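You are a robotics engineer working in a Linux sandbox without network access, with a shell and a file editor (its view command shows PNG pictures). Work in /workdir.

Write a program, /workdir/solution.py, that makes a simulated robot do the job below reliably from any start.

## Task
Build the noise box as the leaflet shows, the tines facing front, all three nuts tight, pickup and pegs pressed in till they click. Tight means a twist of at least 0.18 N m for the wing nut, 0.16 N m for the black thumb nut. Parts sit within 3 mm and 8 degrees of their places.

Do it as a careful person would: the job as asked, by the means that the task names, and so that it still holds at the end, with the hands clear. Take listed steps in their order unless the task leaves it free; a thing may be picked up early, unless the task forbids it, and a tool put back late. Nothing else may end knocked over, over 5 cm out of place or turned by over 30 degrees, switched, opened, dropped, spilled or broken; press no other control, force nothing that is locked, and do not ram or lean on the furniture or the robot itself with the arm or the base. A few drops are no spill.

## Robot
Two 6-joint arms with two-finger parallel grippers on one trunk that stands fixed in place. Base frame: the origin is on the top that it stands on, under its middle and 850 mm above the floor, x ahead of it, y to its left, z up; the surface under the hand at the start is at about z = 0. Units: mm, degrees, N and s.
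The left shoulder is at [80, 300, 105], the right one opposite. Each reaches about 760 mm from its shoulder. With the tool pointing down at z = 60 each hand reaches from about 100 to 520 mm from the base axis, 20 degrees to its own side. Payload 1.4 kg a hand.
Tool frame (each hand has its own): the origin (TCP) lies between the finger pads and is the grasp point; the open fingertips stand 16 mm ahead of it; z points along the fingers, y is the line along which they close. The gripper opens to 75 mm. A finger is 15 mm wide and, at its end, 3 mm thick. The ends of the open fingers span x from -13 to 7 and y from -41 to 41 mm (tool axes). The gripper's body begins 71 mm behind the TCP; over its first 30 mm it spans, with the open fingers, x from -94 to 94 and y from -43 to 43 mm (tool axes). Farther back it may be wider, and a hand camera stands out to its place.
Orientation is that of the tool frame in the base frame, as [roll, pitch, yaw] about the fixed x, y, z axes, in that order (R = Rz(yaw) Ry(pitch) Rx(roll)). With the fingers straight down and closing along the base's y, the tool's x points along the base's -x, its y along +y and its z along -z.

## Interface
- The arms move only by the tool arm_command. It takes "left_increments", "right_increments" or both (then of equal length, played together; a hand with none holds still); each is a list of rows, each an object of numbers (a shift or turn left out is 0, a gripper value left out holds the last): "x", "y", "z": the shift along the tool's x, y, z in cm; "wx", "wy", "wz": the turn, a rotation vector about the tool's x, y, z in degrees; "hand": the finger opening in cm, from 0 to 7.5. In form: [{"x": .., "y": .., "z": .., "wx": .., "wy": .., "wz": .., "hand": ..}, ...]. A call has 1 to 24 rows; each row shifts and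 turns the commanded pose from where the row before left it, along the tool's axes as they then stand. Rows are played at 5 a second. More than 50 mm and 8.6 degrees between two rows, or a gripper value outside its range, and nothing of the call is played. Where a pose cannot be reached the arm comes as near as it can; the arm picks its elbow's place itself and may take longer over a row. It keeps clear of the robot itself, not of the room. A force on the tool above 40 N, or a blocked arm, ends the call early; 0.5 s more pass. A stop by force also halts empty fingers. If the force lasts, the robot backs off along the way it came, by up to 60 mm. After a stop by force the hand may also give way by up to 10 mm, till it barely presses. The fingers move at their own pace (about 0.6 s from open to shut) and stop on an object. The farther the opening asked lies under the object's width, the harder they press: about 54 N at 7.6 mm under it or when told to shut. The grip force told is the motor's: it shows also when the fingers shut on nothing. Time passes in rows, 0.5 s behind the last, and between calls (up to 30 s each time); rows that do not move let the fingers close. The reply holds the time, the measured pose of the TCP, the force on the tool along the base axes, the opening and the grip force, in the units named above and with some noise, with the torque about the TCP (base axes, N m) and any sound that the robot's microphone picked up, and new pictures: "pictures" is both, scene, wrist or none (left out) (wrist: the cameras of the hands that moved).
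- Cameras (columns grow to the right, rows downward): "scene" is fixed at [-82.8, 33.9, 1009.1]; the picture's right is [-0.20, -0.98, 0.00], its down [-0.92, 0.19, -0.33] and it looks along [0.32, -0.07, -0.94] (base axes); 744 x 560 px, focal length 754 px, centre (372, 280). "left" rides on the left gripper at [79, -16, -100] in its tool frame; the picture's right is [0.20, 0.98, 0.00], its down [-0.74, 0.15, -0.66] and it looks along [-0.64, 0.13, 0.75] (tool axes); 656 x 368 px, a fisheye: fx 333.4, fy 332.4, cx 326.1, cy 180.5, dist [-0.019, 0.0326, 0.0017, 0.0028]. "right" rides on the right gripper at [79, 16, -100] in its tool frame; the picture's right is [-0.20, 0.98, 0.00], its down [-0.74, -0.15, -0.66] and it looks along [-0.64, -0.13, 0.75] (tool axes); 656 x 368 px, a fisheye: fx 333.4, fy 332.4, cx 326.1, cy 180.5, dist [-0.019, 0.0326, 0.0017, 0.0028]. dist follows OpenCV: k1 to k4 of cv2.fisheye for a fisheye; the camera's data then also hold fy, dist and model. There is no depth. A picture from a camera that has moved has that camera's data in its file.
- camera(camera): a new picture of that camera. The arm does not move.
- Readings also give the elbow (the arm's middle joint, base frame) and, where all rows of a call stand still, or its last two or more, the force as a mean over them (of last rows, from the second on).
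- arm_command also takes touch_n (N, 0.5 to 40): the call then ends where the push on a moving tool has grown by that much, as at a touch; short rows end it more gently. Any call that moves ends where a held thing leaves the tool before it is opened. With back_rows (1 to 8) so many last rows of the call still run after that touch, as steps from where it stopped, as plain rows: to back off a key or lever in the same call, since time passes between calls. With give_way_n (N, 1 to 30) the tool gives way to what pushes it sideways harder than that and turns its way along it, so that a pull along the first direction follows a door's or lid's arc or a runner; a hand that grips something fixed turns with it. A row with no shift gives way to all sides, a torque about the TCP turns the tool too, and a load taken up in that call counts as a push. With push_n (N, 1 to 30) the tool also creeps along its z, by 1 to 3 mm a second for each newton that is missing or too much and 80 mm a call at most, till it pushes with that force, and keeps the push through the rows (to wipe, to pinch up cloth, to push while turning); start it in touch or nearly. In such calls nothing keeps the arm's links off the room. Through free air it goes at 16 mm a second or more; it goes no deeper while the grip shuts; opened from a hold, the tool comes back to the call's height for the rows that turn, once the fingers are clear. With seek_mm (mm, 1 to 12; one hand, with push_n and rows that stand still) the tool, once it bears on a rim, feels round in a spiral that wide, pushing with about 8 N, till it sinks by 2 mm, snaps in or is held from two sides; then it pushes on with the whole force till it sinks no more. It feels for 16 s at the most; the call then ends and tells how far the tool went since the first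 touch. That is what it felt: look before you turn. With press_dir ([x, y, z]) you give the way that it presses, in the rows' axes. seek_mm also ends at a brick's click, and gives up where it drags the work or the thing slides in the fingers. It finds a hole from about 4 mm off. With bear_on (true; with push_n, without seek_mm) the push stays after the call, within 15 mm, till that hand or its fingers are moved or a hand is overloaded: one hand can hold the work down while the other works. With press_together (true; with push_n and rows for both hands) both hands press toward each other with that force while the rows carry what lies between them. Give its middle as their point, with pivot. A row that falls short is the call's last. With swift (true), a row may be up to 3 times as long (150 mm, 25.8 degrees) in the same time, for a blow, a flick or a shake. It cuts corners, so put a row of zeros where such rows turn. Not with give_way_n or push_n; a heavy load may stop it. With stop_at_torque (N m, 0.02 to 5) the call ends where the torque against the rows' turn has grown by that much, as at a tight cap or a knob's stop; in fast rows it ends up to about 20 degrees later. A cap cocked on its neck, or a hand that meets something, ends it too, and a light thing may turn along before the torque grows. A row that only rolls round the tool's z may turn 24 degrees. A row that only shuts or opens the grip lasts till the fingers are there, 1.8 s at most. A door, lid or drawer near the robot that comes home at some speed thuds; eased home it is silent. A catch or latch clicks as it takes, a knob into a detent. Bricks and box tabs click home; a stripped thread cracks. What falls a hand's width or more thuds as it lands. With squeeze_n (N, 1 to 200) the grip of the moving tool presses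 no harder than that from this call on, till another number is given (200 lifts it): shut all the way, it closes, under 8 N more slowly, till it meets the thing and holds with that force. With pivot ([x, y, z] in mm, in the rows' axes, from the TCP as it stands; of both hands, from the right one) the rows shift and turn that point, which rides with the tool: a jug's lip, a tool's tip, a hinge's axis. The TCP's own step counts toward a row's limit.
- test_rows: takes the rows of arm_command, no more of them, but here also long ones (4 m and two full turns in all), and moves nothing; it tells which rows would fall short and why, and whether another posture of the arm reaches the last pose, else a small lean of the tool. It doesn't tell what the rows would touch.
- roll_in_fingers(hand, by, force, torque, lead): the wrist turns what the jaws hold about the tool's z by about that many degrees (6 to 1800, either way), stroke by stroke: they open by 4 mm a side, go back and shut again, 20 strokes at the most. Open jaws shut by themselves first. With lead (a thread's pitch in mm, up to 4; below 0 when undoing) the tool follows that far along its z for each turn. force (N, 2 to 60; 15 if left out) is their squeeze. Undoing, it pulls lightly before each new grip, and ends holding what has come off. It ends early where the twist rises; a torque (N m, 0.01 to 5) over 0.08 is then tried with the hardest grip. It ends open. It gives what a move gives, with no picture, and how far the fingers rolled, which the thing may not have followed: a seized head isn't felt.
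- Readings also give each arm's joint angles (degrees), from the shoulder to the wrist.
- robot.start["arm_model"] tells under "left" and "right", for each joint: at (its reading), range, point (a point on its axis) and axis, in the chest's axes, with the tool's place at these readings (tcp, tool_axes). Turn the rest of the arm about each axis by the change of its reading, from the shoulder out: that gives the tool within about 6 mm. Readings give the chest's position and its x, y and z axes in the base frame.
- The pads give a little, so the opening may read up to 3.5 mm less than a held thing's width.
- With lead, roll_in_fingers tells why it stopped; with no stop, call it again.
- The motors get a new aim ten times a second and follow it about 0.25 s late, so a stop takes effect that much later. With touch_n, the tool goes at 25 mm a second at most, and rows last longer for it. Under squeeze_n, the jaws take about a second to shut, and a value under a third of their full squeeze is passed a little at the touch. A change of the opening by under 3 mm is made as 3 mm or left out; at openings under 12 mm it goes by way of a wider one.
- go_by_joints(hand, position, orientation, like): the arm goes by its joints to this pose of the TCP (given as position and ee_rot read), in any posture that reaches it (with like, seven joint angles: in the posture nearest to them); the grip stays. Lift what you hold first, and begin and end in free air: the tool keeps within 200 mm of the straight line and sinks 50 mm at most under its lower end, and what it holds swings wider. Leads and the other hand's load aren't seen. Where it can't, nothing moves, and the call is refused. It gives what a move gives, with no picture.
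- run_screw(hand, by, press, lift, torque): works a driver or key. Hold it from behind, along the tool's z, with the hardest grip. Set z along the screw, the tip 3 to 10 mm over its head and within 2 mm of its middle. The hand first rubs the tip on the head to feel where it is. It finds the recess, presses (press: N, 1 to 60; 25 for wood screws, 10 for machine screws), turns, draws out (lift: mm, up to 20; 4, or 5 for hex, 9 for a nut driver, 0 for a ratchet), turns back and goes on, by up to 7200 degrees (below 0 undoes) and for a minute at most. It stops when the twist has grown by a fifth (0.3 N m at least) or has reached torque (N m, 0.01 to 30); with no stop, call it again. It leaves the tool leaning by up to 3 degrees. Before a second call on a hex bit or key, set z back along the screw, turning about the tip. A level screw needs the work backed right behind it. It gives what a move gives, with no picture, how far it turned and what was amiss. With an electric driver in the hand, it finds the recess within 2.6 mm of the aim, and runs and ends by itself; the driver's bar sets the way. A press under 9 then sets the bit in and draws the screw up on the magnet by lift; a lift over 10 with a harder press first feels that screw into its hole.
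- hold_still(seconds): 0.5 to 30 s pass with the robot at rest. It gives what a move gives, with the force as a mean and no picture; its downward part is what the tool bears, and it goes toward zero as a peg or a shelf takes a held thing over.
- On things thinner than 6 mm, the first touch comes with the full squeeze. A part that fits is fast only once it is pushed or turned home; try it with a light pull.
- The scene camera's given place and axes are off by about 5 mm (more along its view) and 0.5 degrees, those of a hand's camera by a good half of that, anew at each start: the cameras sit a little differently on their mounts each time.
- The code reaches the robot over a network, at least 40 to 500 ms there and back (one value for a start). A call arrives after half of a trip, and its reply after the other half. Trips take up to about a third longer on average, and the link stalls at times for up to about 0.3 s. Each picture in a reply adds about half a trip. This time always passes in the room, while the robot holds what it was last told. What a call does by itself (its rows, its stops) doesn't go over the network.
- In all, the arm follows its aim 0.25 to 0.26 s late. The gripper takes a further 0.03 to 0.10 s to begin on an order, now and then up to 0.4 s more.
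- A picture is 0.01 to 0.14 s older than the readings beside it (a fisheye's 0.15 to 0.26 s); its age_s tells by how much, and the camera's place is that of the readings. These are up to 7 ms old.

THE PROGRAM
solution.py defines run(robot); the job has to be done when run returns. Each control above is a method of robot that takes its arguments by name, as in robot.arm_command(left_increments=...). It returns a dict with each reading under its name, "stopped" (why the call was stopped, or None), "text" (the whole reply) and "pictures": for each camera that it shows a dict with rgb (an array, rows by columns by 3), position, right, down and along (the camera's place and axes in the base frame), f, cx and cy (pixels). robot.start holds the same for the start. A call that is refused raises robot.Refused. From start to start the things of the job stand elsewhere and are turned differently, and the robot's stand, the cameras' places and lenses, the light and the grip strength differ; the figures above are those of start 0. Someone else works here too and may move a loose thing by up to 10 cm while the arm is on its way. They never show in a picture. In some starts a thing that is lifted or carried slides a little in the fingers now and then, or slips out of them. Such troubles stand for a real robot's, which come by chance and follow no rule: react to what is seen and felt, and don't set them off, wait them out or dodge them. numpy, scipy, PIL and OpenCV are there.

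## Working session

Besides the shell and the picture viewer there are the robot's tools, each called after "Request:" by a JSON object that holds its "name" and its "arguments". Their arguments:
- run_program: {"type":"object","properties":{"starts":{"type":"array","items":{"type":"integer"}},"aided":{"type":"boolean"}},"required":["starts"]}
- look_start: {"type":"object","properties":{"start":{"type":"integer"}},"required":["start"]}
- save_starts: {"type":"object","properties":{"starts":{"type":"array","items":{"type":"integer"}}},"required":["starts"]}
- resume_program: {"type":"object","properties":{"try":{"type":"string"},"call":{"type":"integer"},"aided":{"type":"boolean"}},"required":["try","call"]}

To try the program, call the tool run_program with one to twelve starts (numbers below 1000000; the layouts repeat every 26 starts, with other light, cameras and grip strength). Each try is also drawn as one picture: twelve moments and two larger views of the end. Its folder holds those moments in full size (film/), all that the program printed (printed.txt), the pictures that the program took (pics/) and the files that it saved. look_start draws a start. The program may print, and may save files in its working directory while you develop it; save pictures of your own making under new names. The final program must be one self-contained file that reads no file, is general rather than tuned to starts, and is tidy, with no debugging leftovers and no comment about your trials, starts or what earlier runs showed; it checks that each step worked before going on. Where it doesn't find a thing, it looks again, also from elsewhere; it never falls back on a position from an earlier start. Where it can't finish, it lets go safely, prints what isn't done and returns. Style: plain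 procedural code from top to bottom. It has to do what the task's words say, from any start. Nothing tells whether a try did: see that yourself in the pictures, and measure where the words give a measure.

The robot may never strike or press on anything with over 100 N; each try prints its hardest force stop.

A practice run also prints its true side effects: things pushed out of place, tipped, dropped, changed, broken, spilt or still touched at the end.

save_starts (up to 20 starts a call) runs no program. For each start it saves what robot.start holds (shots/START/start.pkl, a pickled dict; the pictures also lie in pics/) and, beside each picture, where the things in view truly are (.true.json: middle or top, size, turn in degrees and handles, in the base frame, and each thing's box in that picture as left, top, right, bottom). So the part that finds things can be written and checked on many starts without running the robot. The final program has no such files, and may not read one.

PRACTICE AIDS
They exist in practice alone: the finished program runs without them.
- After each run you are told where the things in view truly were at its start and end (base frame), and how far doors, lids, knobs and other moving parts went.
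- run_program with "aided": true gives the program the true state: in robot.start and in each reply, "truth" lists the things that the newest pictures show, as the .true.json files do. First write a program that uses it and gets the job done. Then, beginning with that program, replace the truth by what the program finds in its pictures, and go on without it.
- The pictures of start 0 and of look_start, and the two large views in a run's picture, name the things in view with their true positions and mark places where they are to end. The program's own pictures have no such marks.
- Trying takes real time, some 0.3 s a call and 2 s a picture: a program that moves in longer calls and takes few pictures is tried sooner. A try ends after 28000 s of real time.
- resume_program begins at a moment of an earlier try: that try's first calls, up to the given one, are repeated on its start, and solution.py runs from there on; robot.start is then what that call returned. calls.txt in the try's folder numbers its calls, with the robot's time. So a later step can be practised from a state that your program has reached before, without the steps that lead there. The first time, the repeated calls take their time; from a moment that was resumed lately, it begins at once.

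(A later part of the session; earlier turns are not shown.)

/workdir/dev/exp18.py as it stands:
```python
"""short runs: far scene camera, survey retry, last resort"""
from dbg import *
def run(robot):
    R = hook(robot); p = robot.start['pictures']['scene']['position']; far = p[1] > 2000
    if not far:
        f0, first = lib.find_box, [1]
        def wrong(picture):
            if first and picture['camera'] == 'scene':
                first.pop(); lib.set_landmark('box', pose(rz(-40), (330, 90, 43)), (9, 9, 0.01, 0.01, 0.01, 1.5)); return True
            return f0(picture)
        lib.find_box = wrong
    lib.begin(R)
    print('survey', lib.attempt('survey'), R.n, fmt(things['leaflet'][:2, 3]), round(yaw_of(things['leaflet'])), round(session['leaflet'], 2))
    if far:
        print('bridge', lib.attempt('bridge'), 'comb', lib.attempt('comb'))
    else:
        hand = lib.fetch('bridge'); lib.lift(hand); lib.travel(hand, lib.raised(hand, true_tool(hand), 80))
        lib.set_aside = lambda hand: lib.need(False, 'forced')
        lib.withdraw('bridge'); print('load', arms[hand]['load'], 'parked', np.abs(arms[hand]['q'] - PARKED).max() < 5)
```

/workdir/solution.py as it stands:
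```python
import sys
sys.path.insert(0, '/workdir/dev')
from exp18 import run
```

Request:
{"name": "run_program", "arguments": {"starts": [1021,137,288], "aided": true}}

```text
start 1021: the program ran to its end; ended at 165 s after 93 calls; force stops 0; side effects: none; picture: runs/047_start1021/film.png
truly, at the start (base frame, mm): noise box body middle [197.0, -7.0, 55.0], turned -74.0 degrees; walnut bridge middle [348.0, -293.0, 5.0], turned -89.0 degrees; tine comb middle [392.0, 127.0, 5.0], turned -92.0 degrees; large bell middle [195.0, -314.0, 12.0], turned -93.0 degrees; small bell middle [284.0, -350.0, 10.0], turned -115.0 degrees; wing nut middle [387.0, -11.0, 9.0], turned 15.0 degrees; wing nut middle [380.0, -104.0, 9.0], turned -18.0 degrees; orange pickup middle [392.0, -161.0, 11.0], turned -81.0 degrees; black thumb nut middle [297.0, -251.0, 5.0], turned -84.0 degrees; short spring peg middle [305.0, 227.0, 36.0], turned -89.0 degrees; long spring peg middle [348.0, 272.0, 50.0], turned -89.0 degrees; red tone peg middle [260.0, 270.0, 35.0], turned -89.0 degrees; yellow tone peg middle [349.0, 228.0, 43.0], turned -89.0 degrees; green tone peg middle [261.0, 226.0, 51.0], turned -89.0 degrees; blue tone peg middle [304.0, 271.0, 59.0], turned -89.0 degrees; wooden peg rack middle [304.0, 249.0, 9.0], turned -89.0 degrees
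truly, at the end (base frame, mm): noise box body middle [197.0, -7.0, 55.0], turned -74.0 degrees; walnut bridge middle [167.0, 54.0, 48.0], turned -74.0 degrees; tine comb middle [143.0, 48.0, 58.0], turned -73.0 degrees; long black sleeve middle [215.0, -191.0, 15.0], turned -107.0 degrees; large bell middle [195.0, -314.0, 12.0], turned -93.0 degrees; short white sleeve middle [201.0, -231.0, 11.0], turned -113.0 degrees; small bell middle [284.0, -350.0, 10.0], turned -115.0 degrees; wing nut middle [387.0, -11.0, 9.0], turned 15.0 degrees; wing nut middle [380.0, -104.0, 9.0], turned -18.0 degrees; orange pickup middle [392.0, -161.0, 11.0], turned -81.0 degrees; black thumb nut middle [297.0, -251.0, 5.0], turned -84.0 degrees; short spring peg middle [305.0, 227.0, 36.0], turned -89.0 degrees; long spring peg middle [348.0, 272.0, 50.0], turned -89.0 degrees; red tone peg middle [260.0, 270.0, 35.0], turned -89.0 degrees; yellow tone peg middle [349.0, 228.0, 43.0], turned -89.0 degrees; green tone peg middle [261.0, 226.0, 51.0], turned -89.0 degrees
truly, parts that move: fume fan switch turns from -12 (shut) to 12 (open) degrees: -12 at the start, -12 to -12 on the way, -12 at the end
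survey True 36 [450.2 -62.5] -92 0.51
bridge True comb True

start 137: the program ran to its end; ended at 170 s after 93 calls; force stops 0; side effects: none; picture: runs/047_start137/film.png
truly, at the start (base frame, mm): noise box body middle [197.0, -7.0, 55.0], turned -74.0 degrees; walnut bridge middle [348.0, -293.0, 5.0], turned -89.0 degrees; tine comb middle [392.0, 127.0, 5.0], turned -92.0 degrees; large bell middle [195.0, -314.0, 12.0], turned -93.0 degrees; small bell middle [284.0, -350.0, 10.0], turned -115.0 degrees; wing nut middle [387.0, -11.0, 9.0], turned 15.0 degrees; wing nut middle [380.0, -104.0, 9.0], turned -18.0 degrees; orange pickup middle [392.0, -161.0, 11.0], turned -81.0 degrees; black thumb nut middle [297.0, -251.0, 5.0], turned -84.0 degrees; short spring peg middle [305.0, 227.0, 36.0], turned -89.0 degrees; long spring peg middle [348.0, 272.0, 50.0], turned -89.0 degrees; red tone peg middle [260.0, 270.0, 35.0], turned -89.0 degrees; yellow tone peg middle [349.0, 228.0, 43.0], turned -89.0 degrees; green tone peg middle [261.0, 226.0, 51.0], turned -89.0 degrees; blue tone peg middle [304.0, 271.0, 59.0], turned -89.0 degrees; wooden peg rack middle [304.0, 249.0, 9.0], turned -89.0 degrees
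truly, at the end (base frame, mm): noise box body middle [197.0, -7.0, 55.0], turned -74.0 degrees; walnut bridge middle [166.0, 55.0, 48.0], turned -74.0 degrees; tine comb middle [144.0, 48.0, 58.0], turned -74.0 degrees; long black sleeve middle [215.0, -191.0, 15.0], turned -107.0 degrees; large bell middle [195.0, -314.0, 12.0], turned -93.0 degrees; short white sleeve middle [201.0, -231.0, 11.0], turned -113.0 degrees; small bell middle [284.0, -350.0, 10.0], turned -115.0 degrees; wing nut middle [387.0, -11.0, 9.0], turned 15.0 degrees; wing nut middle [380.0, -104.0, 9.0], turned -18.0 degrees; orange pickup middle [392.0, -161.0, 11.0], turned -81.0 degrees; black thumb nut middle [297.0, -251.0, 5.0], turned -84.0 degrees; short spring peg middle [305.0, 227.0, 36.0], turned -89.0 degrees; long spring peg middle [348.0, 272.0, 50.0], turned -89.0 degrees; red tone peg middle [260.0, 270.0, 35.0], turned -89.0 degrees; yellow tone peg middle [349.0, 228.0, 43.0], turned -89.0 degrees; green tone peg middle [261.0, 226.0, 51.0], turned -89.0 degrees
truly, parts that move: fume fan switch turns from -12 (shut) to 12 (open) degrees: -12 at the start, -12 to -12 on the way, -12 at the end
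survey True 32 [461.6 -66.8] -91 0.5
bridge True comb True

start 288: the program ran to its end; ended at 187 s after 94 calls; force stops 0; side effects: none; picture: runs/047_start288/film.png
truly, at the start (base frame, mm): noise box body middle [276.0, -30.0, 55.0], turned -92.0 degrees; walnut bridge middle [493.0, -288.0, 5.0], turned -92.0 degrees; tine comb middle [438.0, 61.0, 5.0], turned -71.0 degrees; long black sleeve middle [131.0, -81.0, 15.0], turned -124.0 degrees; large bell middle [164.0, -256.0, 12.0], turned -113.0 degrees; short white sleeve middle [242.0, -254.0, 11.0], turned -117.0 degrees; small bell middle [376.0, -276.0, 10.0], turned -91.0 degrees; wing nut middle [438.0, -41.0, 9.0], turned -2.0 degrees; wing nut middle [403.0, -97.0, 9.0], turned 10.0 degrees; orange pickup middle [429.0, -164.0, 11.0], turned -85.0 degrees; black thumb nut middle [459.0, -103.0, 5.0], turned -100.0 degrees; short spring peg middle [359.0, 209.0, 36.0], turned -95.0 degrees; long spring peg middle [407.0, 249.0, 50.0], turned -95.0 degrees; red tone peg middle [319.0, 257.0, 35.0], turned -95.0 degrees; yellow tone peg middle [403.0, 205.0, 43.0], turned -95.0 degrees; green tone peg middle [315.0, 213.0, 51.0], turned -95.0 degrees
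truly, at the end (base frame, mm): noise box body middle [276.0, -30.0, 55.0], turned -92.0 degrees; walnut bridge middle [490.0, -288.0, 5.0], turned -92.0 degrees; tine comb middle [438.0, 61.0, 5.0], turned -71.0 degrees; long black sleeve middle [131.0, -81.0, 15.0], turned -124.0 degrees; large bell middle [164.0, -256.0, 12.0], turned -113.0 degrees; short white sleeve middle [242.0, -254.0, 11.0], turned -117.0 degrees; small bell middle [376.0, -276.0, 10.0], turned -91.0 degrees; wing nut middle [438.0, -41.0, 9.0], turned -2.0 degrees; wing nut middle [403.0, -97.0, 9.0], turned 10.0 degrees; orange pickup middle [429.0, -164.0, 11.0], turned -85.0 degrees; black thumb nut middle [459.0, -103.0, 5.0], turned -100.0 degrees; short spring peg middle [359.0, 209.0, 36.0], turned -95.0 degrees; long spring peg middle [407.0, 249.0, 50.0], turned -95.0 degrees; red tone peg middle [319.0, 257.0, 35.0], turned -95.0 degrees; yellow tone peg middle [403.0, 205.0, 43.0], turned -95.0 degrees; green tone peg middle [315.0, 213.0, 51.0], turned -95.0 degrees
survey: the left camera does not find the box
survey True 70 [516.7 -153.0] -91 0.47
bridge: forced
bridge: forced
load None parked True
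```

```bash
cd /workdir && cp dev/lib.py solution.py && rm -rf src_v048 && cp -r src src_v048 && wc -l solution.py && python3 -c "import solution; print(solution.run)" && grep -n "open(\|import \|pickle\|truth" solution.py | head -20
```

```text
2374 solution.py
<function run at 0x7f3eca8ff880>
6:import copy
7:import functools
8:import itertools
9:import re
11:import cv2
12:import numpy as np
13:from scipy.linalg import block_diag, eigvalsh
14:from scipy.spatial import ConvexHull
15:from scipy.spatial.distance import cdist
16:from scipy.spatial.transform import Rotation
```

Request:
{"name": "run_program", "arguments": {"starts": [1033,1034,1035,1036,1037,1038,1039,1040,1041,1042,1043,1044]}}

```text
start 1033: the program ran to its end; ended at 1955 s after 931 calls; force stops 0; side effects: none; picture: runs/048_start1033/film.png
truly, at the start (base frame, mm): noise box body middle [266.0, -3.0, 55.0], turned -100.0 degrees; walnut bridge middle [465.0, -299.0, 5.0], turned -92.0 degrees; tine comb middle [428.0, 77.0, 5.0], turned -96.0 degrees; long black sleeve middle [124.0, -187.0, 15.0], turned -68.0 degrees; large bell middle [282.0, -282.0, 12.0], turned -104.0 degrees; short white sleeve middle [197.0, -179.0, 11.0], turned -59.0 degrees; small bell middle [388.0, -338.0, 10.0], turned -64.0 degrees; wing nut middle [408.0, -56.0, 9.0], turned -13.0 degrees; wing nut middle [449.0, -5.0, 9.0], turned 9.0 degrees; orange pickup middle [455.0, -147.0, 11.0], turned -103.0 degrees; black thumb nut middle [408.0, -212.0, 5.0], turned -104.0 degrees; short spring peg middle [244.0, 221.0, 36.0], turned -112.0 degrees; long spring peg middle [301.0, 246.0, 50.0], turned -112.0 degrees; red tone peg middle [219.0, 278.0, 35.0], turned -112.0 degrees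; yellow tone peg middle [285.0, 205.0, 43.0], turned -112.0 degrees; green tone peg middle [203.0, 238.0, 51.0], turned -112.0 degrees
truly, at the end (base frame, mm): noise box body middle [265.0, -2.0, 55.0], turned -100.0 degrees; walnut bridge middle [265.0, 66.0, 48.0], turned 80.0 degrees; tine comb middle [242.0, 71.0, 57.0], turned -100.0 degrees; large bell middle [222.0, -82.0, 64.0], turned -54.0 degrees; small bell middle [223.0, -82.0, 91.0], turned -29.0 degrees; wing nut middle [271.0, 96.0, 70.0], turned -73.0 degrees; wing nut middle [260.0, 37.0, 70.0], turned 106.0 degrees; orange pickup middle [233.0, -11.0, 44.0], turned -52.0 degrees; black thumb nut middle [223.0, -82.0, 106.0], turned -3.0 degrees; short spring peg middle [310.0, -63.0, 61.0], turned 170.0 degrees; long spring peg middle [301.0, -110.0, 75.0], turned -112.0 degrees; red tone peg middle [338.0, 95.0, 60.0], turned -9.0 degrees; yellow tone peg middle [332.0, 61.0, 68.0], turned -159.0 degrees; green tone peg middle [326.0, 28.0, 76.0], turned 169.0 degrees; blue tone peg middle [320.0, -6.0, 84.0], turned -127.0 degrees; wooden peg rack middle [252.0, 242.0, 9.0], turned -112.0 degrees
The noise box is built.

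start 1034: the program ran to its end; ended at 2206 s after 997 calls; force stops 0; side effects: none; picture: runs/048_start1034/film.png
truly, at the start (base frame, mm): noise box body middle [260.0, -48.0, 55.0], turned -84.0 degrees; walnut bridge middle [380.0, -339.0, 5.0], turned -56.0 degrees; tine comb middle [422.0, 91.0, 5.0], turned -74.0 degrees; long black sleeve middle [265.0, -250.0, 15.0], turned -85.0 degrees; large bell middle [164.0, -262.0, 12.0], turned -61.0 degrees; short white sleeve middle [234.0, -217.0, 11.0], turned -67.0 degrees; small bell middle [276.0, -354.0, 10.0], turned -99.0 degrees; wing nut middle [393.0, -143.0, 9.0], turned -10.0 degrees; wing nut middle [455.0, -37.0, 9.0], turned 2.0 degrees; orange pickup middle [453.0, -136.0, 11.0], turned -107.0 degrees; black thumb nut middle [356.0, -227.0, 5.0], turned -74.0 degrees; short spring peg middle [232.0, 163.0, 36.0], turned -108.0 degrees; long spring peg middle [287.0, 192.0, 50.0], turned -108.0 degrees; red tone peg middle [204.0, 219.0, 35.0], turned -108.0 degrees; yellow tone peg middle [274.0, 150.0, 43.0], turned -108.0 degrees; green tone peg middle [190.0, 177.0, 51.0], turned -108.0 degrees
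truly, at the end (base frame, mm): noise box body middle [260.0, -49.0, 55.0], turned -83.0 degrees; walnut bridge middle [239.0, 16.0, 48.0], turned 97.0 degrees; tine comb middle [216.0, 13.0, 57.0], turned -83.0 degrees; large bell middle [241.0, -138.0, 64.0], turned 112.0 degrees; small bell middle [242.0, -138.0, 91.0], turned -47.0 degrees; wing nut middle [243.0, -13.0, 70.0], turned 122.0 degrees; wing nut middle [236.0, 47.0, 70.0], turned 40.0 degrees; orange pickup middle [232.0, -67.0, 44.0], turned -68.0 degrees; black thumb nut middle [242.0, -138.0, 106.0], turned 71.0 degrees; short spring peg middle [319.0, -95.0, 61.0], turned -101.0 degrees; long spring peg middle [326.0, -142.0, 76.0], turned -128.0 degrees; red tone peg middle [300.0, 64.0, 60.0], turned 21.0 degrees; yellow tone peg middle [304.0, 31.0, 68.0], turned -143.0 degrees; green tone peg middle [309.0, -3.0, 76.0], turned -112.0 degrees; blue tone peg middle [313.0, -37.0, 84.0], turned 172.0 degrees; wooden peg rack middle [239.0, 184.0, 9.0], turned -108.0 degrees
left wing nut: the fingers missed the left wing nut
white sleeve: the white sleeve is not seen in the fingers
white sleeve: the white sleeve is not seen in the fingers
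The noise box is built.

start 1035: the program ran to its end; ended at 1962 s after 892 calls; force stops 0; side effects: none; picture: runs/048_start1035/film.png
truly, at the start (base frame, mm): noise box body middle [207.0, -43.0, 55.0], turned -84.0 degrees; walnut bridge middle [372.0, -279.0, 5.0], turned -97.0 degrees; tine comb middle [395.0, 112.0, 5.0], turned -81.0 degrees; long black sleeve middle [211.0, -256.0, 15.0], turned -75.0 degrees; large bell middle [170.0, -324.0, 12.0], turned -72.0 degrees; short white sleeve middle [254.0, -209.0, 11.0], turned -73.0 degrees; small bell middle [249.0, -305.0, 10.0], turned -90.0 degrees; wing nut middle [404.0, -49.0, 9.0], turned -17.0 degrees; wing nut middle [370.0, -5.0, 9.0], turned 38.0 degrees; orange pickup middle [377.0, -139.0, 11.0], turned -83.0 degrees; black thumb nut middle [362.0, -192.0, 5.0], turned -55.0 degrees; short spring peg middle [259.0, 175.0, 36.0], turned -79.0 degrees; long spring peg middle [294.0, 227.0, 50.0], turned -79.0 degrees; red tone peg middle [207.0, 210.0, 35.0], turned -79.0 degrees; yellow tone peg middle [302.0, 183.0, 43.0], turned -79.0 degrees; green tone peg middle [215.0, 167.0, 51.0], turned -79.0 degrees
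truly, at the end (base frame, mm): noise box body middle [206.0, -43.0, 55.0], turned -84.0 degrees; walnut bridge middle [187.0, 23.0, 48.0], turned -85.0 degrees; tine comb middle [163.0, 21.0, 57.0], turned -84.0 degrees; large bell middle [187.0, -132.0, 64.0], turned 38.0 degrees; small bell middle [186.0, -132.0, 91.0], turned -25.0 degrees; wing nut middle [184.0, 53.0, 70.0], turned 121.0 degrees; wing nut middle [190.0, -7.0, 70.0], turned 131.0 degrees; orange pickup middle [178.0, -60.0, 44.0], turned -48.0 degrees; black thumb nut middle [187.0, -132.0, 106.0], turned 59.0 degrees; short spring peg middle [265.0, -89.0, 61.0], turned -102.0 degrees; long spring peg middle [270.0, -137.0, 75.0], turned -84.0 degrees; red tone peg middle [248.0, 70.0, 60.0], turned -131.0 degrees; yellow tone peg middle [252.0, 36.0, 68.0], turned -145.0 degrees; green tone peg middle [256.0, 2.0, 76.0], turned -99.0 degrees; blue tone peg middle [259.0, -31.0, 84.0], turned -176.0 degrees; used carbon filter middle [477.0, 460.0, 104.0]
The noise box is built.

start 1036: the program ran to its end; ended at 2207 s after 952 calls; force stops 0; side effects: none; picture: runs/048_start1036/film.png
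truly, at the start (base frame, mm): noise box body middle [228.0, 9.0, 55.0], turned -87.0 degrees; walnut bridge middle [412.0, -281.0, 5.0], turned -97.0 degrees; tine comb middle [393.0, 95.0, 5.0], turned -90.0 degrees; long black sleeve middle [70.0, -113.0, 15.0], turned -119.0 degrees; large bell middle [192.0, -298.0, 12.0], turned -97.0 degrees; short white sleeve middle [343.0, -217.0, 11.0], turned -100.0 degrees; small bell middle [343.0, -324.0, 10.0], turned -82.0 degrees; wing nut middle [386.0, 18.0, 9.0], turned -46.0 degrees; wing nut middle [387.0, -91.0, 9.0], turned 1.0 degrees; orange pickup middle [410.0, -158.0, 11.0], turned -119.0 degrees; black thumb nut middle [278.0, -260.0, 5.0], turned -81.0 degrees; short spring peg middle [213.0, 200.0, 36.0], turned -90.0 degrees; long spring peg middle [257.0, 244.0, 50.0], turned -90.0 degrees; red tone peg middle [169.0, 243.0, 35.0], turned -90.0 degrees; yellow tone peg middle [257.0, 200.0, 43.0], turned -90.0 degrees; green tone peg middle [169.0, 199.0, 51.0], turned -90.0 degrees
truly, at the end (base frame, mm): noise box body middle [227.0, 10.0, 55.0], turned -88.0 degrees; walnut bridge middle [211.0, 76.0, 48.0], turned -88.0 degrees; tine comb middle [188.0, 75.0, 57.0], turned -87.0 degrees; large bell middle [202.0, -78.0, 64.0], turned 100.0 degrees; small bell middle [202.0, -77.0, 91.0], turned -2.0 degrees; wing nut middle [213.0, 47.0, 70.0], turned -15.0 degrees; wing nut middle [210.0, 107.0, 70.0], turned -130.0 degrees; orange pickup middle [197.0, -6.0, 44.0], turned -40.0 degrees; black thumb nut middle [202.0, -78.0, 106.0], turned -53.0 degrees; short spring peg middle [283.0, -40.0, 61.0], turned -118.0 degrees; long spring peg middle [285.0, -88.0, 75.0], turned -105.0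 degrees; red tone peg middle [276.0, 120.0, 60.0], turned -133.0 degrees; yellow tone peg middle [277.0, 86.0, 68.0], turned -146.0 degrees; green tone peg middle [279.0, 52.0, 76.0], turned -132.0 degrees; blue tone peg middle [280.0, 18.0, 84.0], turned -102.0 degrees; wooden peg rack middle [213.0, 222.0, 9.0], turned -90.0 degrees
small bell: the small bell has slipped out
The noise box is built.

start 1037: the program ran to its end; ended at 2322 s after 891 calls; force stops 0; side effects: none; picture: runs/048_start1037/film.png
truly, at the start (base frame, mm): noise box body middle [195.0, -32.0, 55.0], turned -78.0 degrees; walnut bridge middle [373.0, -294.0, 5.0], turned -82.0 degrees; tine comb middle [367.0, 81.0, 5.0], turned -100.0 degrees; long black sleeve middle [335.0, -168.0, 15.0], turned -107.0 degrees; large bell middle [168.0, -285.0, 12.0], turned -94.0 degrees; short white sleeve middle [187.0, -218.0, 11.0], turned -114.0 degrees; small bell middle [311.0, -278.0, 10.0], turned -85.0 degrees; wing nut middle [336.0, -103.0, 9.0], turned -19.0 degrees; wing nut middle [377.0, -57.0, 9.0], turned 16.0 degrees; orange pickup middle [408.0, -136.0, 11.0], turned -103.0 degrees; black thumb nut middle [424.0, -195.0, 5.0], turned -85.0 degrees; short spring peg middle [278.0, 207.0, 36.0], turned -85.0 degrees; long spring peg middle [318.0, 255.0, 50.0], turned -85.0 degrees; red tone peg middle [230.0, 247.0, 35.0], turned -85.0 degrees; yellow tone peg middle [322.0, 211.0, 43.0], turned -85.0 degrees; green tone peg middle [234.0, 204.0, 51.0], turned -85.0 degrees
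truly, at the end (base frame, mm): noise box body middle [194.0, -32.0, 55.0], turned -78.0 degrees; walnut bridge middle [167.0, 31.0, 48.0], turned 102.0 degrees; tine comb middle [144.0, 27.0, 57.0], turned -77.0 degrees; large bell middle [185.0, -122.0, 64.0], turned -22.0 degrees; small bell middle [185.0, -123.0, 91.0], turned -45.0 degrees; wing nut middle [174.0, 2.0, 70.0], turned 143.0 degrees; orange pickup middle [168.0, -52.0, 44.0], turned -61.0 degrees; black thumb nut middle [185.0, -122.0, 106.0], turned -36.0 degrees; short spring peg middle [257.0, -72.0, 61.0], turned -123.0 degrees; long spring peg middle [268.0, -118.0, 75.0], turned -92.0 degrees; red tone peg middle [224.0, 85.0, 60.0], turned 29.0 degrees; yellow tone peg middle [231.0, 52.0, 68.0], turned -136.0 degrees; green tone peg middle [238.0, 19.0, 76.0], turned -123.0 degrees; blue tone peg middle [245.0, -15.0, 84.0], turned 176.0 degrees; wooden peg rack middle [276.0, 229.0, 9.0], turned -85.0 degrees; used carbon filter middle [477.0, 460.0, 104.0]
The noise box is built.

start 1038: the program ran to its end; ended at 2239 s after 922 calls; force stops 0; side effects: none; picture: runs/048_start1038/film.png
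truly, at the start (base frame, mm): noise box body middle [247.0, -16.0, 55.0], turned -113.0 degrees; walnut bridge middle [452.0, -232.0, 5.0], turned -82.0 degrees; tine comb middle [444.0, 72.0, 5.0], turned -103.0 degrees; long black sleeve middle [194.0, -213.0, 15.0], turned -118.0 degrees; large bell middle [282.0, -298.0, 12.0], turned -92.0 degrees; short white sleeve middle [396.0, -127.0, 11.0], turned -85.0 degrees; small bell middle [380.0, -331.0, 10.0], turned -74.0 degrees; wing nut middle [452.0, -27.0, 9.0], turned -38.0 degrees; wing nut middle [445.0, -91.0, 9.0], turned 19.0 degrees; orange pickup middle [448.0, -136.0, 11.0], turned -87.0 degrees; black thumb nut middle [387.0, -198.0, 5.0], turned -85.0 degrees; short spring peg middle [204.0, 184.0, 36.0], turned -90.0 degrees; long spring peg middle [248.0, 228.0, 50.0], turned -90.0 degrees; red tone peg middle [160.0, 228.0, 35.0], turned -90.0 degrees; yellow tone peg middle [248.0, 184.0, 43.0], turned -90.0 degrees; green tone peg middle [160.0, 184.0, 51.0], turned -90.0 degrees
truly, at the end (base frame, mm): noise box body middle [246.0, -15.0, 55.0], turned -113.0 degrees; walnut bridge middle [261.0, 52.0, 48.0], turned -113.0 degrees; tine comb middle [239.0, 62.0, 57.0], turned -113.0 degrees; large bell middle [187.0, -84.0, 64.0], turned -55.0 degrees; small bell middle [187.0, -84.0, 91.0], turned -38.0 degrees; wing nut middle [273.0, 80.0, 70.0], turned -144.0 degrees; wing nut middle [250.0, 25.0, 70.0], turned 93.0 degrees; orange pickup middle [213.0, -16.0, 44.0], turned -62.0 degrees; black thumb nut middle [187.0, -83.0, 106.0], turned -9.0 degrees; short spring peg middle [276.0, -84.0, 61.0], turned 174.0 degrees; long spring peg middle [258.0, -128.0, 75.0], turned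 -111.0 degrees; red tone peg middle [338.0, 64.0, 60.0], turned -158.0 degrees; yellow tone peg middle [325.0, 33.0, 68.0], turned -111.0 degrees; green tone peg middle [312.0, 1.0, 76.0], turned -98.0 degrees; blue tone peg middle [299.0, -30.0, 84.0], turned -112.0 degrees; wooden peg rack middle [204.0, 206.0, 9.0], turned -90.0 degrees
The noise box is built.

start 1039: the program ran to its end; ended at 2467 s after 965 calls; force stops 0; side effects: none; picture: runs/048_start1039/film.png
truly, at the start (base frame, mm): noise box body middle [223.0, -40.0, 55.0], turned -86.0 degrees; walnut bridge middle [334.0, -294.0, 5.0], turned -126.0 degrees; tine comb middle [369.0, 64.0, 5.0], turned -76.0 degrees; long black sleeve middle [212.0, -208.0, 15.0], turned -61.0 degrees; large bell middle [150.0, -289.0, 12.0], turned -85.0 degrees; short white sleeve middle [136.0, -230.0, 11.0], turned -126.0 degrees; small bell middle [243.0, -265.0, 10.0], turned -97.0 degrees; wing nut middle [348.0, -40.0, 9.0], turned 5.0 degrees; wing nut middle [421.0, -131.0, 9.0], turned 22.0 degrees; orange pickup middle [399.0, -195.0, 11.0], turned -101.0 degrees; black thumb nut middle [352.0, -118.0, 5.0], turned -102.0 degrees; short spring peg middle [287.0, 176.0, 36.0], turned -90.0 degrees; long spring peg middle [331.0, 220.0, 50.0], turned -90.0 degrees; red tone peg middle [243.0, 221.0, 35.0], turned -90.0 degrees; yellow tone peg middle [331.0, 176.0, 43.0], turned -90.0 degrees; green tone peg middle [243.0, 177.0, 51.0], turned -90.0 degrees
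truly, at the end (base frame, mm): noise box body middle [222.0, -40.0, 55.0], turned -86.0 degrees; walnut bridge middle [204.0, 26.0, 48.0], turned -86.0 degrees; tine comb middle [180.0, 25.0, 57.0], turned -86.0 degrees; large bell middle [200.0, -128.0, 64.0], turned 113.0 degrees; small bell middle [199.0, -128.0, 91.0], turned -50.0 degrees; wing nut middle [203.0, 57.0, 70.0], turned -24.0 degrees; wing nut middle [207.0, -3.0, 70.0], turned 118.0 degrees; orange pickup middle [193.0, -56.0, 44.0], turned -52.0 degrees; black thumb nut middle [200.0, -128.0, 106.0], turned -10.0 degrees; short spring peg middle [279.0, -88.0, 61.0], turned 107.0 degrees; long spring peg middle [284.0, -137.0, 75.0], turned -102.0 degrees; red tone peg middle [268.0, 71.0, 60.0], turned 19.0 degrees; yellow tone peg middle [270.0, 37.0, 68.0], turned -147.0 degrees; green tone peg middle [273.0, 3.0, 76.0], turned -116.0 degrees; blue tone peg middle [275.0, -31.0, 84.0], turned 168.0 degrees; wooden peg rack middle [287.0, 198.0, 9.0], turned -90.0 degrees
The noise box is built.

start 1040: the program ran to its end; ended at 2050 s after 941 calls; force stops 0; side effects: none; picture: runs/048_start1040/film.png
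truly, at the start (base frame, mm): noise box body middle [208.0, -22.0, 55.0], turned -92.0 degrees; walnut bridge middle [323.0, -348.0, 5.0], turned -50.0 degrees; tine comb middle [361.0, 123.0, 5.0], turned -69.0 degrees; long black sleeve middle [152.0, -227.0, 15.0], turned -116.0 degrees; large bell middle [167.0, -288.0, 12.0], turned -103.0 degrees; short white sleeve middle [205.0, -225.0, 11.0], turned -102.0 degrees; small bell middle [447.0, -238.0, 10.0], turned -80.0 degrees; wing nut middle [390.0, -24.0, 9.0], turned -53.0 degrees; wing nut middle [376.0, -71.0, 9.0], turned 29.0 degrees; orange pickup middle [387.0, -169.0, 11.0], turned -111.0 degrees; black thumb nut middle [314.0, -214.0, 5.0], turned -69.0 degrees; short spring peg middle [220.0, 186.0, 36.0], turned -69.0 degrees; long spring peg middle [245.0, 242.0, 50.0], turned -69.0 degrees; red tone peg middle [163.0, 211.0, 35.0], turned -69.0 degrees; yellow tone peg middle [261.0, 201.0, 43.0], turned -69.0 degrees; green tone peg middle [179.0, 170.0, 51.0], turned -69.0 degrees
truly, at the end (base frame, mm): noise box body middle [207.0, -21.0, 55.0], turned -91.0 degrees; walnut bridge middle [198.0, 47.0, 48.0], turned 88.0 degrees; tine comb middle [173.0, 48.0, 57.0], turned -92.0 degrees; large bell middle [177.0, -107.0, 64.0], turned -16.0 degrees; small bell middle [178.0, -106.0, 91.0], turned 37.0 degrees; wing nut middle [198.0, 77.0, 70.0], turned -169.0 degrees; wing nut middle [196.0, 17.0, 70.0], turned 113.0 degrees; orange pickup middle [177.0, -35.0, 44.0], turned -68.0 degrees; black thumb nut middle [177.0, -107.0, 106.0], turned 37.0 degrees; short spring peg middle [260.0, -75.0, 61.0], turned -107.0 degrees; long spring peg middle [259.0, -123.0, 75.0], turned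 -106.0 degrees; red tone peg middle [264.0, 85.0, 60.0], turned -136.0 degrees; yellow tone peg middle [263.0, 51.0, 68.0], turned -152.0 degrees; green tone peg middle [262.0, 17.0, 76.0], turned -106.0 degrees; blue tone peg middle [262.0, -17.0, 84.0], turned -75.0 degrees; used carbon filter middle [477.0, 460.0, 104.0]
The noise box is built.

start 1041: the program ran to its end; ended at 2195 s after 1009 calls; force stops 1, the hardest at 40 N; side effects: none; picture: runs/048_start1041/film.png
truly, at the start (base frame, mm): noise box body middle [247.0, 0.0, 55.0], turned -80.0 degrees; walnut bridge middle [400.0, -281.0, 5.0], turned -103.0 degrees; tine comb middle [396.0, 85.0, 5.0], turned -90.0 degrees; long black sleeve middle [170.0, -202.0, 15.0], turned -70.0 degrees; large bell middle [181.0, -279.0, 12.0], turned -118.0 degrees; short white sleeve middle [204.0, -184.0, 11.0], turned -89.0 degrees; small bell middle [281.0, -283.0, 10.0], turned -125.0 degrees; wing nut middle [405.0, -14.0, 9.0], turned -19.0 degrees; wing nut middle [397.0, -96.0, 9.0], turned 23.0 degrees; orange pickup middle [418.0, -168.0, 11.0], turned -74.0 degrees; black thumb nut middle [300.0, -173.0, 5.0], turned -104.0 degrees; short spring peg middle [229.0, 222.0, 36.0], turned -113.0 degrees; long spring peg middle [287.0, 246.0, 50.0], turned -113.0 degrees; red tone peg middle [206.0, 280.0, 35.0], turned -113.0 degrees; yellow tone peg middle [270.0, 205.0, 43.0], turned -113.0 degrees; green tone peg middle [188.0, 239.0, 51.0], turned -113.0 degrees
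truly, at the end (base frame, mm): noise box body middle [243.0, -1.0, 55.0], turned -79.0 degrees; walnut bridge middle [218.0, 63.0, 48.0], turned -79.0 degrees; tine comb middle [194.0, 59.0, 57.0], turned -79.0 degrees; large bell middle [232.0, -91.0, 64.0], turned -32.0 degrees; small bell middle [233.0, -90.0, 91.0], turned -69.0 degrees; wing nut middle [224.0, 34.0, 70.0], turned 123.0 degrees; wing nut middle [212.0, 93.0, 70.0], turned 49.0 degrees; orange pickup middle [216.0, -20.0, 44.0], turned -16.0 degrees; black thumb nut middle [232.0, -90.0, 106.0], turned 60.0 degrees; short spring peg middle [306.0, -41.0, 61.0], turned 131.0 degrees; long spring peg middle [316.0, -88.0, 75.0], turned -124.0 degrees; red tone peg middle [275.0, 116.0, 60.0], turned 13.0 degrees; yellow tone peg middle [282.0, 82.0, 68.0], turned -139.0 degrees; green tone peg middle [288.0, 49.0, 76.0], turned -168.0 degrees; blue tone peg middle [295.0, 16.0, 84.0], turned 146.0 degrees; wooden peg rack middle [238.0, 243.0, 9.0], turned -113.0 degrees
The noise box is built.

start 1042: the program ran to its end; ended at 2656 s after 1080 calls; force stops 0; side effects: none; picture: runs/048_start1042/film.png
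truly, at the start (base frame, mm): noise box body middle [276.0, -30.0, 55.0], turned -92.0 degrees; walnut bridge middle [493.0, -288.0, 5.0], turned -92.0 degrees; tine comb middle [438.0, 61.0, 5.0], turned -71.0 degrees; long black sleeve middle [131.0, -81.0, 15.0], turned -124.0 degrees; large bell middle [164.0, -256.0, 12.0], turned -113.0 degrees; short white sleeve middle [242.0, -254.0, 11.0], turned -117.0 degrees; small bell middle [376.0, -276.0, 10.0], turned -91.0 degrees; wing nut middle [438.0, -41.0, 9.0], turned -2.0 degrees; wing nut middle [403.0, -97.0, 9.0], turned 10.0 degrees; orange pickup middle [429.0, -164.0, 11.0], turned -85.0 degrees; black thumb nut middle [459.0, -103.0, 5.0], turned -100.0 degrees; short spring peg middle [359.0, 209.0, 36.0], turned -95.0 degrees; long spring peg middle [407.0, 249.0, 50.0], turned -95.0 degrees; red tone peg middle [319.0, 257.0, 35.0], turned -95.0 degrees; yellow tone peg middle [403.0, 205.0, 43.0], turned -95.0 degrees; green tone peg middle [315.0, 213.0, 51.0], turned -95.0 degrees
truly, at the end (base frame, mm): noise box body middle [276.0, -29.0, 55.0], turned -92.0 degrees; walnut bridge middle [266.0, 39.0, 48.0], turned -92.0 degrees; tine comb middle [242.0, 41.0, 57.0], turned -92.0 degrees; large bell middle [245.0, -114.0, 64.0], turned 17.0 degrees; small bell middle [244.0, -114.0, 91.0], turned -51.0 degrees; wing nut middle [265.0, 10.0, 70.0], turned 127.0 degrees; orange pickup middle [245.0, -42.0, 44.0], turned -44.0 degrees; black thumb nut middle [245.0, -114.0, 106.0], turned -102.0 degrees; short spring peg middle [328.0, -83.0, 61.0], turned -108.0 degrees; long spring peg middle [326.0, -131.0, 75.0], turned -124.0 degrees; red tone peg middle [333.0, 77.0, 60.0],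 turned 12.0 degrees; yellow tone peg middle [332.0, 43.0, 68.0], turned -95.0 degrees; green tone peg middle [331.0, 9.0, 76.0], turned -108.0 degrees; blue tone peg middle [330.0, -25.0, 84.0], turned -125.0 degrees; wooden peg rack middle [361.0, 231.0, 9.0], turned -95.0 degrees; used carbon filter middle [527.0, 460.0, 104.0]
white sleeve: the white sleeve is not seen on its seat
The noise box is built.

start 1043: the program ran to its end; ended at 1945 s after 905 calls; force stops 0; side effects: none; picture: runs/048_start1043/film.png
truly, at the start (base frame, mm): noise box body middle [232.0, 4.0, 55.0], turned -98.0 degrees; walnut bridge middle [408.0, -264.0, 5.0], turned -112.0 degrees; tine comb middle [404.0, 125.0, 5.0], turned -71.0 degrees; long black sleeve middle [89.0, -121.0, 15.0], turned -70.0 degrees; large bell middle [217.0, -316.0, 12.0], turned -125.0 degrees; short white sleeve middle [231.0, -246.0, 11.0], turned -97.0 degrees; small bell middle [339.0, -266.0, 10.0], turned -88.0 degrees; wing nut middle [417.0, 24.0, 9.0], turned -34.0 degrees; wing nut middle [402.0, -62.0, 9.0], turned 11.0 degrees; orange pickup middle [409.0, -145.0, 11.0], turned -88.0 degrees; black thumb nut middle [363.0, -166.0, 5.0], turned -82.0 degrees; short spring peg middle [239.0, 231.0, 36.0], turned -86.0 degrees; long spring peg middle [279.0, 277.0, 50.0], turned -86.0 degrees; red tone peg middle [192.0, 272.0, 35.0], turned -86.0 degrees; yellow tone peg middle [282.0, 233.0, 43.0], turned -86.0 degrees; green tone peg middle [195.0, 228.0, 51.0], turned -86.0 degrees
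truly, at the end (base frame, mm): noise box body middle [231.0, 5.0, 55.0], turned -98.0 degrees; walnut bridge middle [229.0, 73.0, 48.0], turned -98.0 degrees; tine comb middle [205.0, 78.0, 57.0], turned -98.0 degrees; large bell middle [191.0, -77.0, 64.0], turned -31.0 degrees; small bell middle [191.0, -76.0, 91.0], turned -53.0 degrees; wing nut middle [225.0, 44.0, 70.0], turned -25.0 degrees; wing nut middle [233.0, 103.0, 70.0], turned 34.0 degrees; orange pickup middle [200.0, -5.0, 44.0], turned -37.0 degrees; black thumb nut middle [192.0, -76.0, 106.0], turned 16.0 degrees; short spring peg middle [278.0, -54.0, 61.0], turned -54.0 degrees; long spring peg middle [271.0, -102.0, 75.0], turned -98.0 degrees; red tone peg middle [300.0, 104.0, 60.0], turned 173.0 degrees; yellow tone peg middle [295.0, 70.0, 68.0], turned -98.0 degrees; green tone peg middle [291.0, 37.0, 76.0], turned -143.0 degrees; blue tone peg middle [286.0, 3.0, 84.0], turned -159.0 degrees; wooden peg rack middle [236.0, 253.0, 9.0], turned -86.0 degrees
The noise box is built.

start 1044: the program ran to its end; ended at 1989 s after 889 calls; force stops 0; side effects: none; picture: runs/048_start1044/film.png
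truly, at the start (base frame, mm): noise box body middle [199.0, -18.0, 55.0], turned -83.0 degrees; walnut bridge middle [397.0, -292.0, 5.0], turned -68.0 degrees; tine comb middle [391.0, 135.0, 5.0], turned -97.0 degrees; long black sleeve middle [146.0, -232.0, 15.0], turned -80.0 degrees; large bell middle [215.0, -334.0, 12.0], turned -102.0 degrees; short white sleeve middle [360.0, -95.0, 11.0], turned -84.0 degrees; small bell middle [327.0, -314.0, 10.0], turned -74.0 degrees; wing nut middle [350.0, 27.0, 9.0], turned -17.0 degrees; wing nut middle [344.0, -41.0, 9.0], turned -18.0 degrees; orange pickup middle [393.0, -148.0, 11.0], turned -69.0 degrees; black thumb nut middle [218.0, -255.0, 5.0], turned -87.0 degrees; short spring peg middle [247.0, 237.0, 36.0], turned -89.0 degrees; long spring peg middle [291.0, 281.0, 50.0], turned -89.0 degrees; red tone peg middle [203.0, 280.0, 35.0], turned -89.0 degrees; yellow tone peg middle [291.0, 237.0, 43.0], turned -89.0 degrees; green tone peg middle [203.0, 236.0, 51.0], turned -89.0 degrees
truly, at the end (base frame, mm): noise box body middle [198.0, -16.0, 55.0], turned -84.0 degrees; walnut bridge middle [179.0, 50.0, 48.0], turned 96.0 degrees; tine comb middle [155.0, 48.0, 57.0], turned -84.0 degrees; large bell middle [179.0, -104.0, 64.0], turned -81.0 degrees; small bell middle [179.0, -104.0, 91.0], turned -9.0 degrees; wing nut middle [182.0, 21.0, 70.0], turned -16.0 degrees; wing nut middle [176.0, 81.0, 70.0], turned -56.0 degrees; orange pickup middle [170.0, -33.0, 44.0], turned -18.0 degrees; black thumb nut middle [180.0, -104.0, 106.0], turned 43.0 degrees; short spring peg middle [258.0, -62.0, 61.0], turned -158.0 degrees; long spring peg middle [263.0, -110.0, 75.0], turned -114.0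 degrees; red tone peg middle [240.0, 98.0, 60.0], turned 22.0 degrees; yellow tone peg middle [244.0, 64.0, 68.0], turned -144.0 degrees; green tone peg middle [248.0, 30.0, 76.0], turned -143.0 degrees; blue tone peg middle [251.0, -4.0, 84.0], turned 171.0 degrees; wooden peg rack middle [247.0, 259.0, 9.0], turned -89.0 degrees
The noise box is built.
```

View /workdir/runs/048_start1037/film.png

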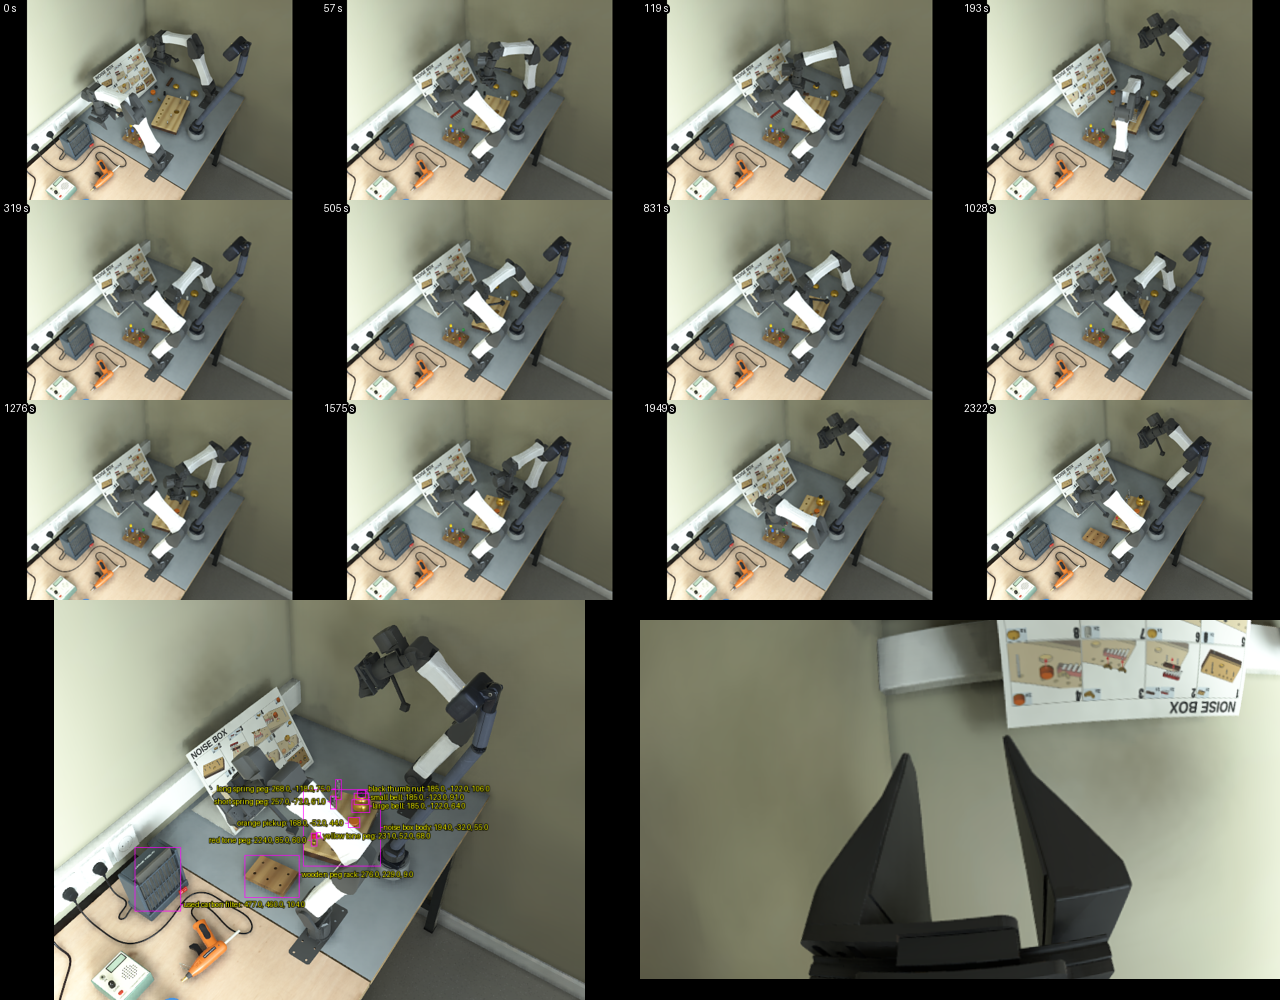

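View /workdir/runs/048_start1042/film.png

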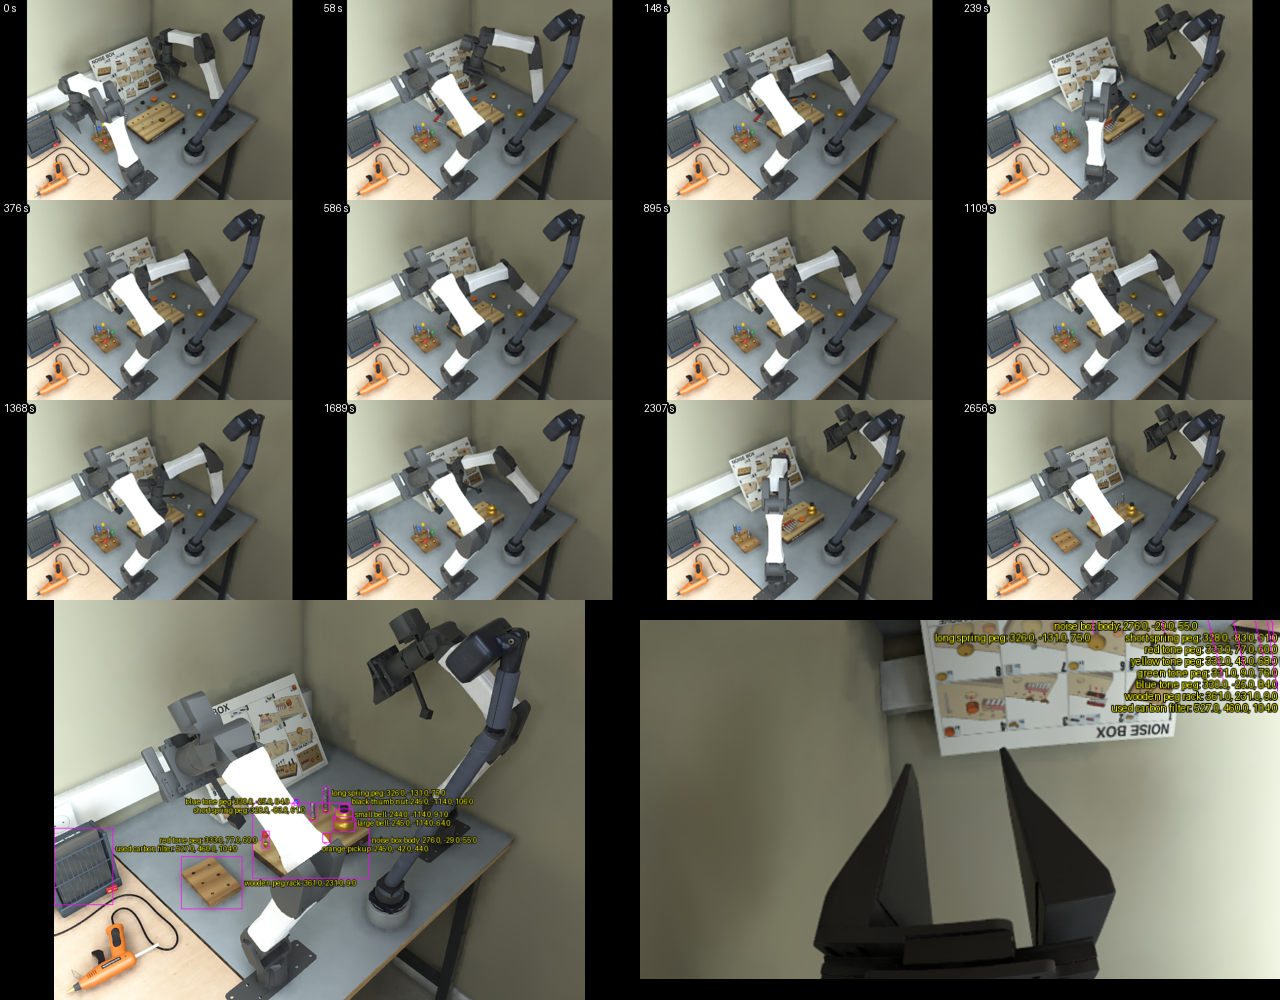

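```bash
cd /workdir/runs; ls 048_start1041; ls 048_start1041/film; grep -n -i "force\|stopp" 048_start1041/calls.txt | head -20; head -5 048_start1041/calls.txt
```

```text
calls.txt
film
film.png
pics
printed.txt
solution.py
00_0s.png
01_49s.png
02_103s.png
03_221s.png
04_345s.png
05_533s.png
06_738s.png
07_918s.png
08_1138s.png
09_1515s.png
10_1867s.png
11_2195s.png
1 1.4 s go_by_joints
2 3.9 s arm_command
3 7.9 s arm_command
4 8.8 s go_by_joints
5 11.6 s arm_command
```

```bash
cd /workdir/runs; for s in 1037 1042 1041; do ls 048_start$s/pics | grep png | tail -8 | tr '\n' ' '; echo; cat 048_start$s/printed.txt | tail -3; done; grep -n "  *[A-Z(]" 048_start1041/calls.txt | head; awk '{print NF}' 048_start1041/calls.txt | sort | uniq -c
```

```text
936_left.png 939_left.png 943_left.png 945_left.png 947_left.png 949_left.png 951_left.png 954_left.png 
The noise box is built.
979_left.png 981_left.png 983_left.png 987_left.png 989_left.png 994_left.png 996_left.png 998_left.png 
white sleeve: the white sleeve is not seen on its seat
The noise box is built.
983_left.png 985_left.png 987_left.png 989_left.png 992_left.png 995_left.png 997_left.png 999_left.png 
The noise box is built.
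   1009 4
```

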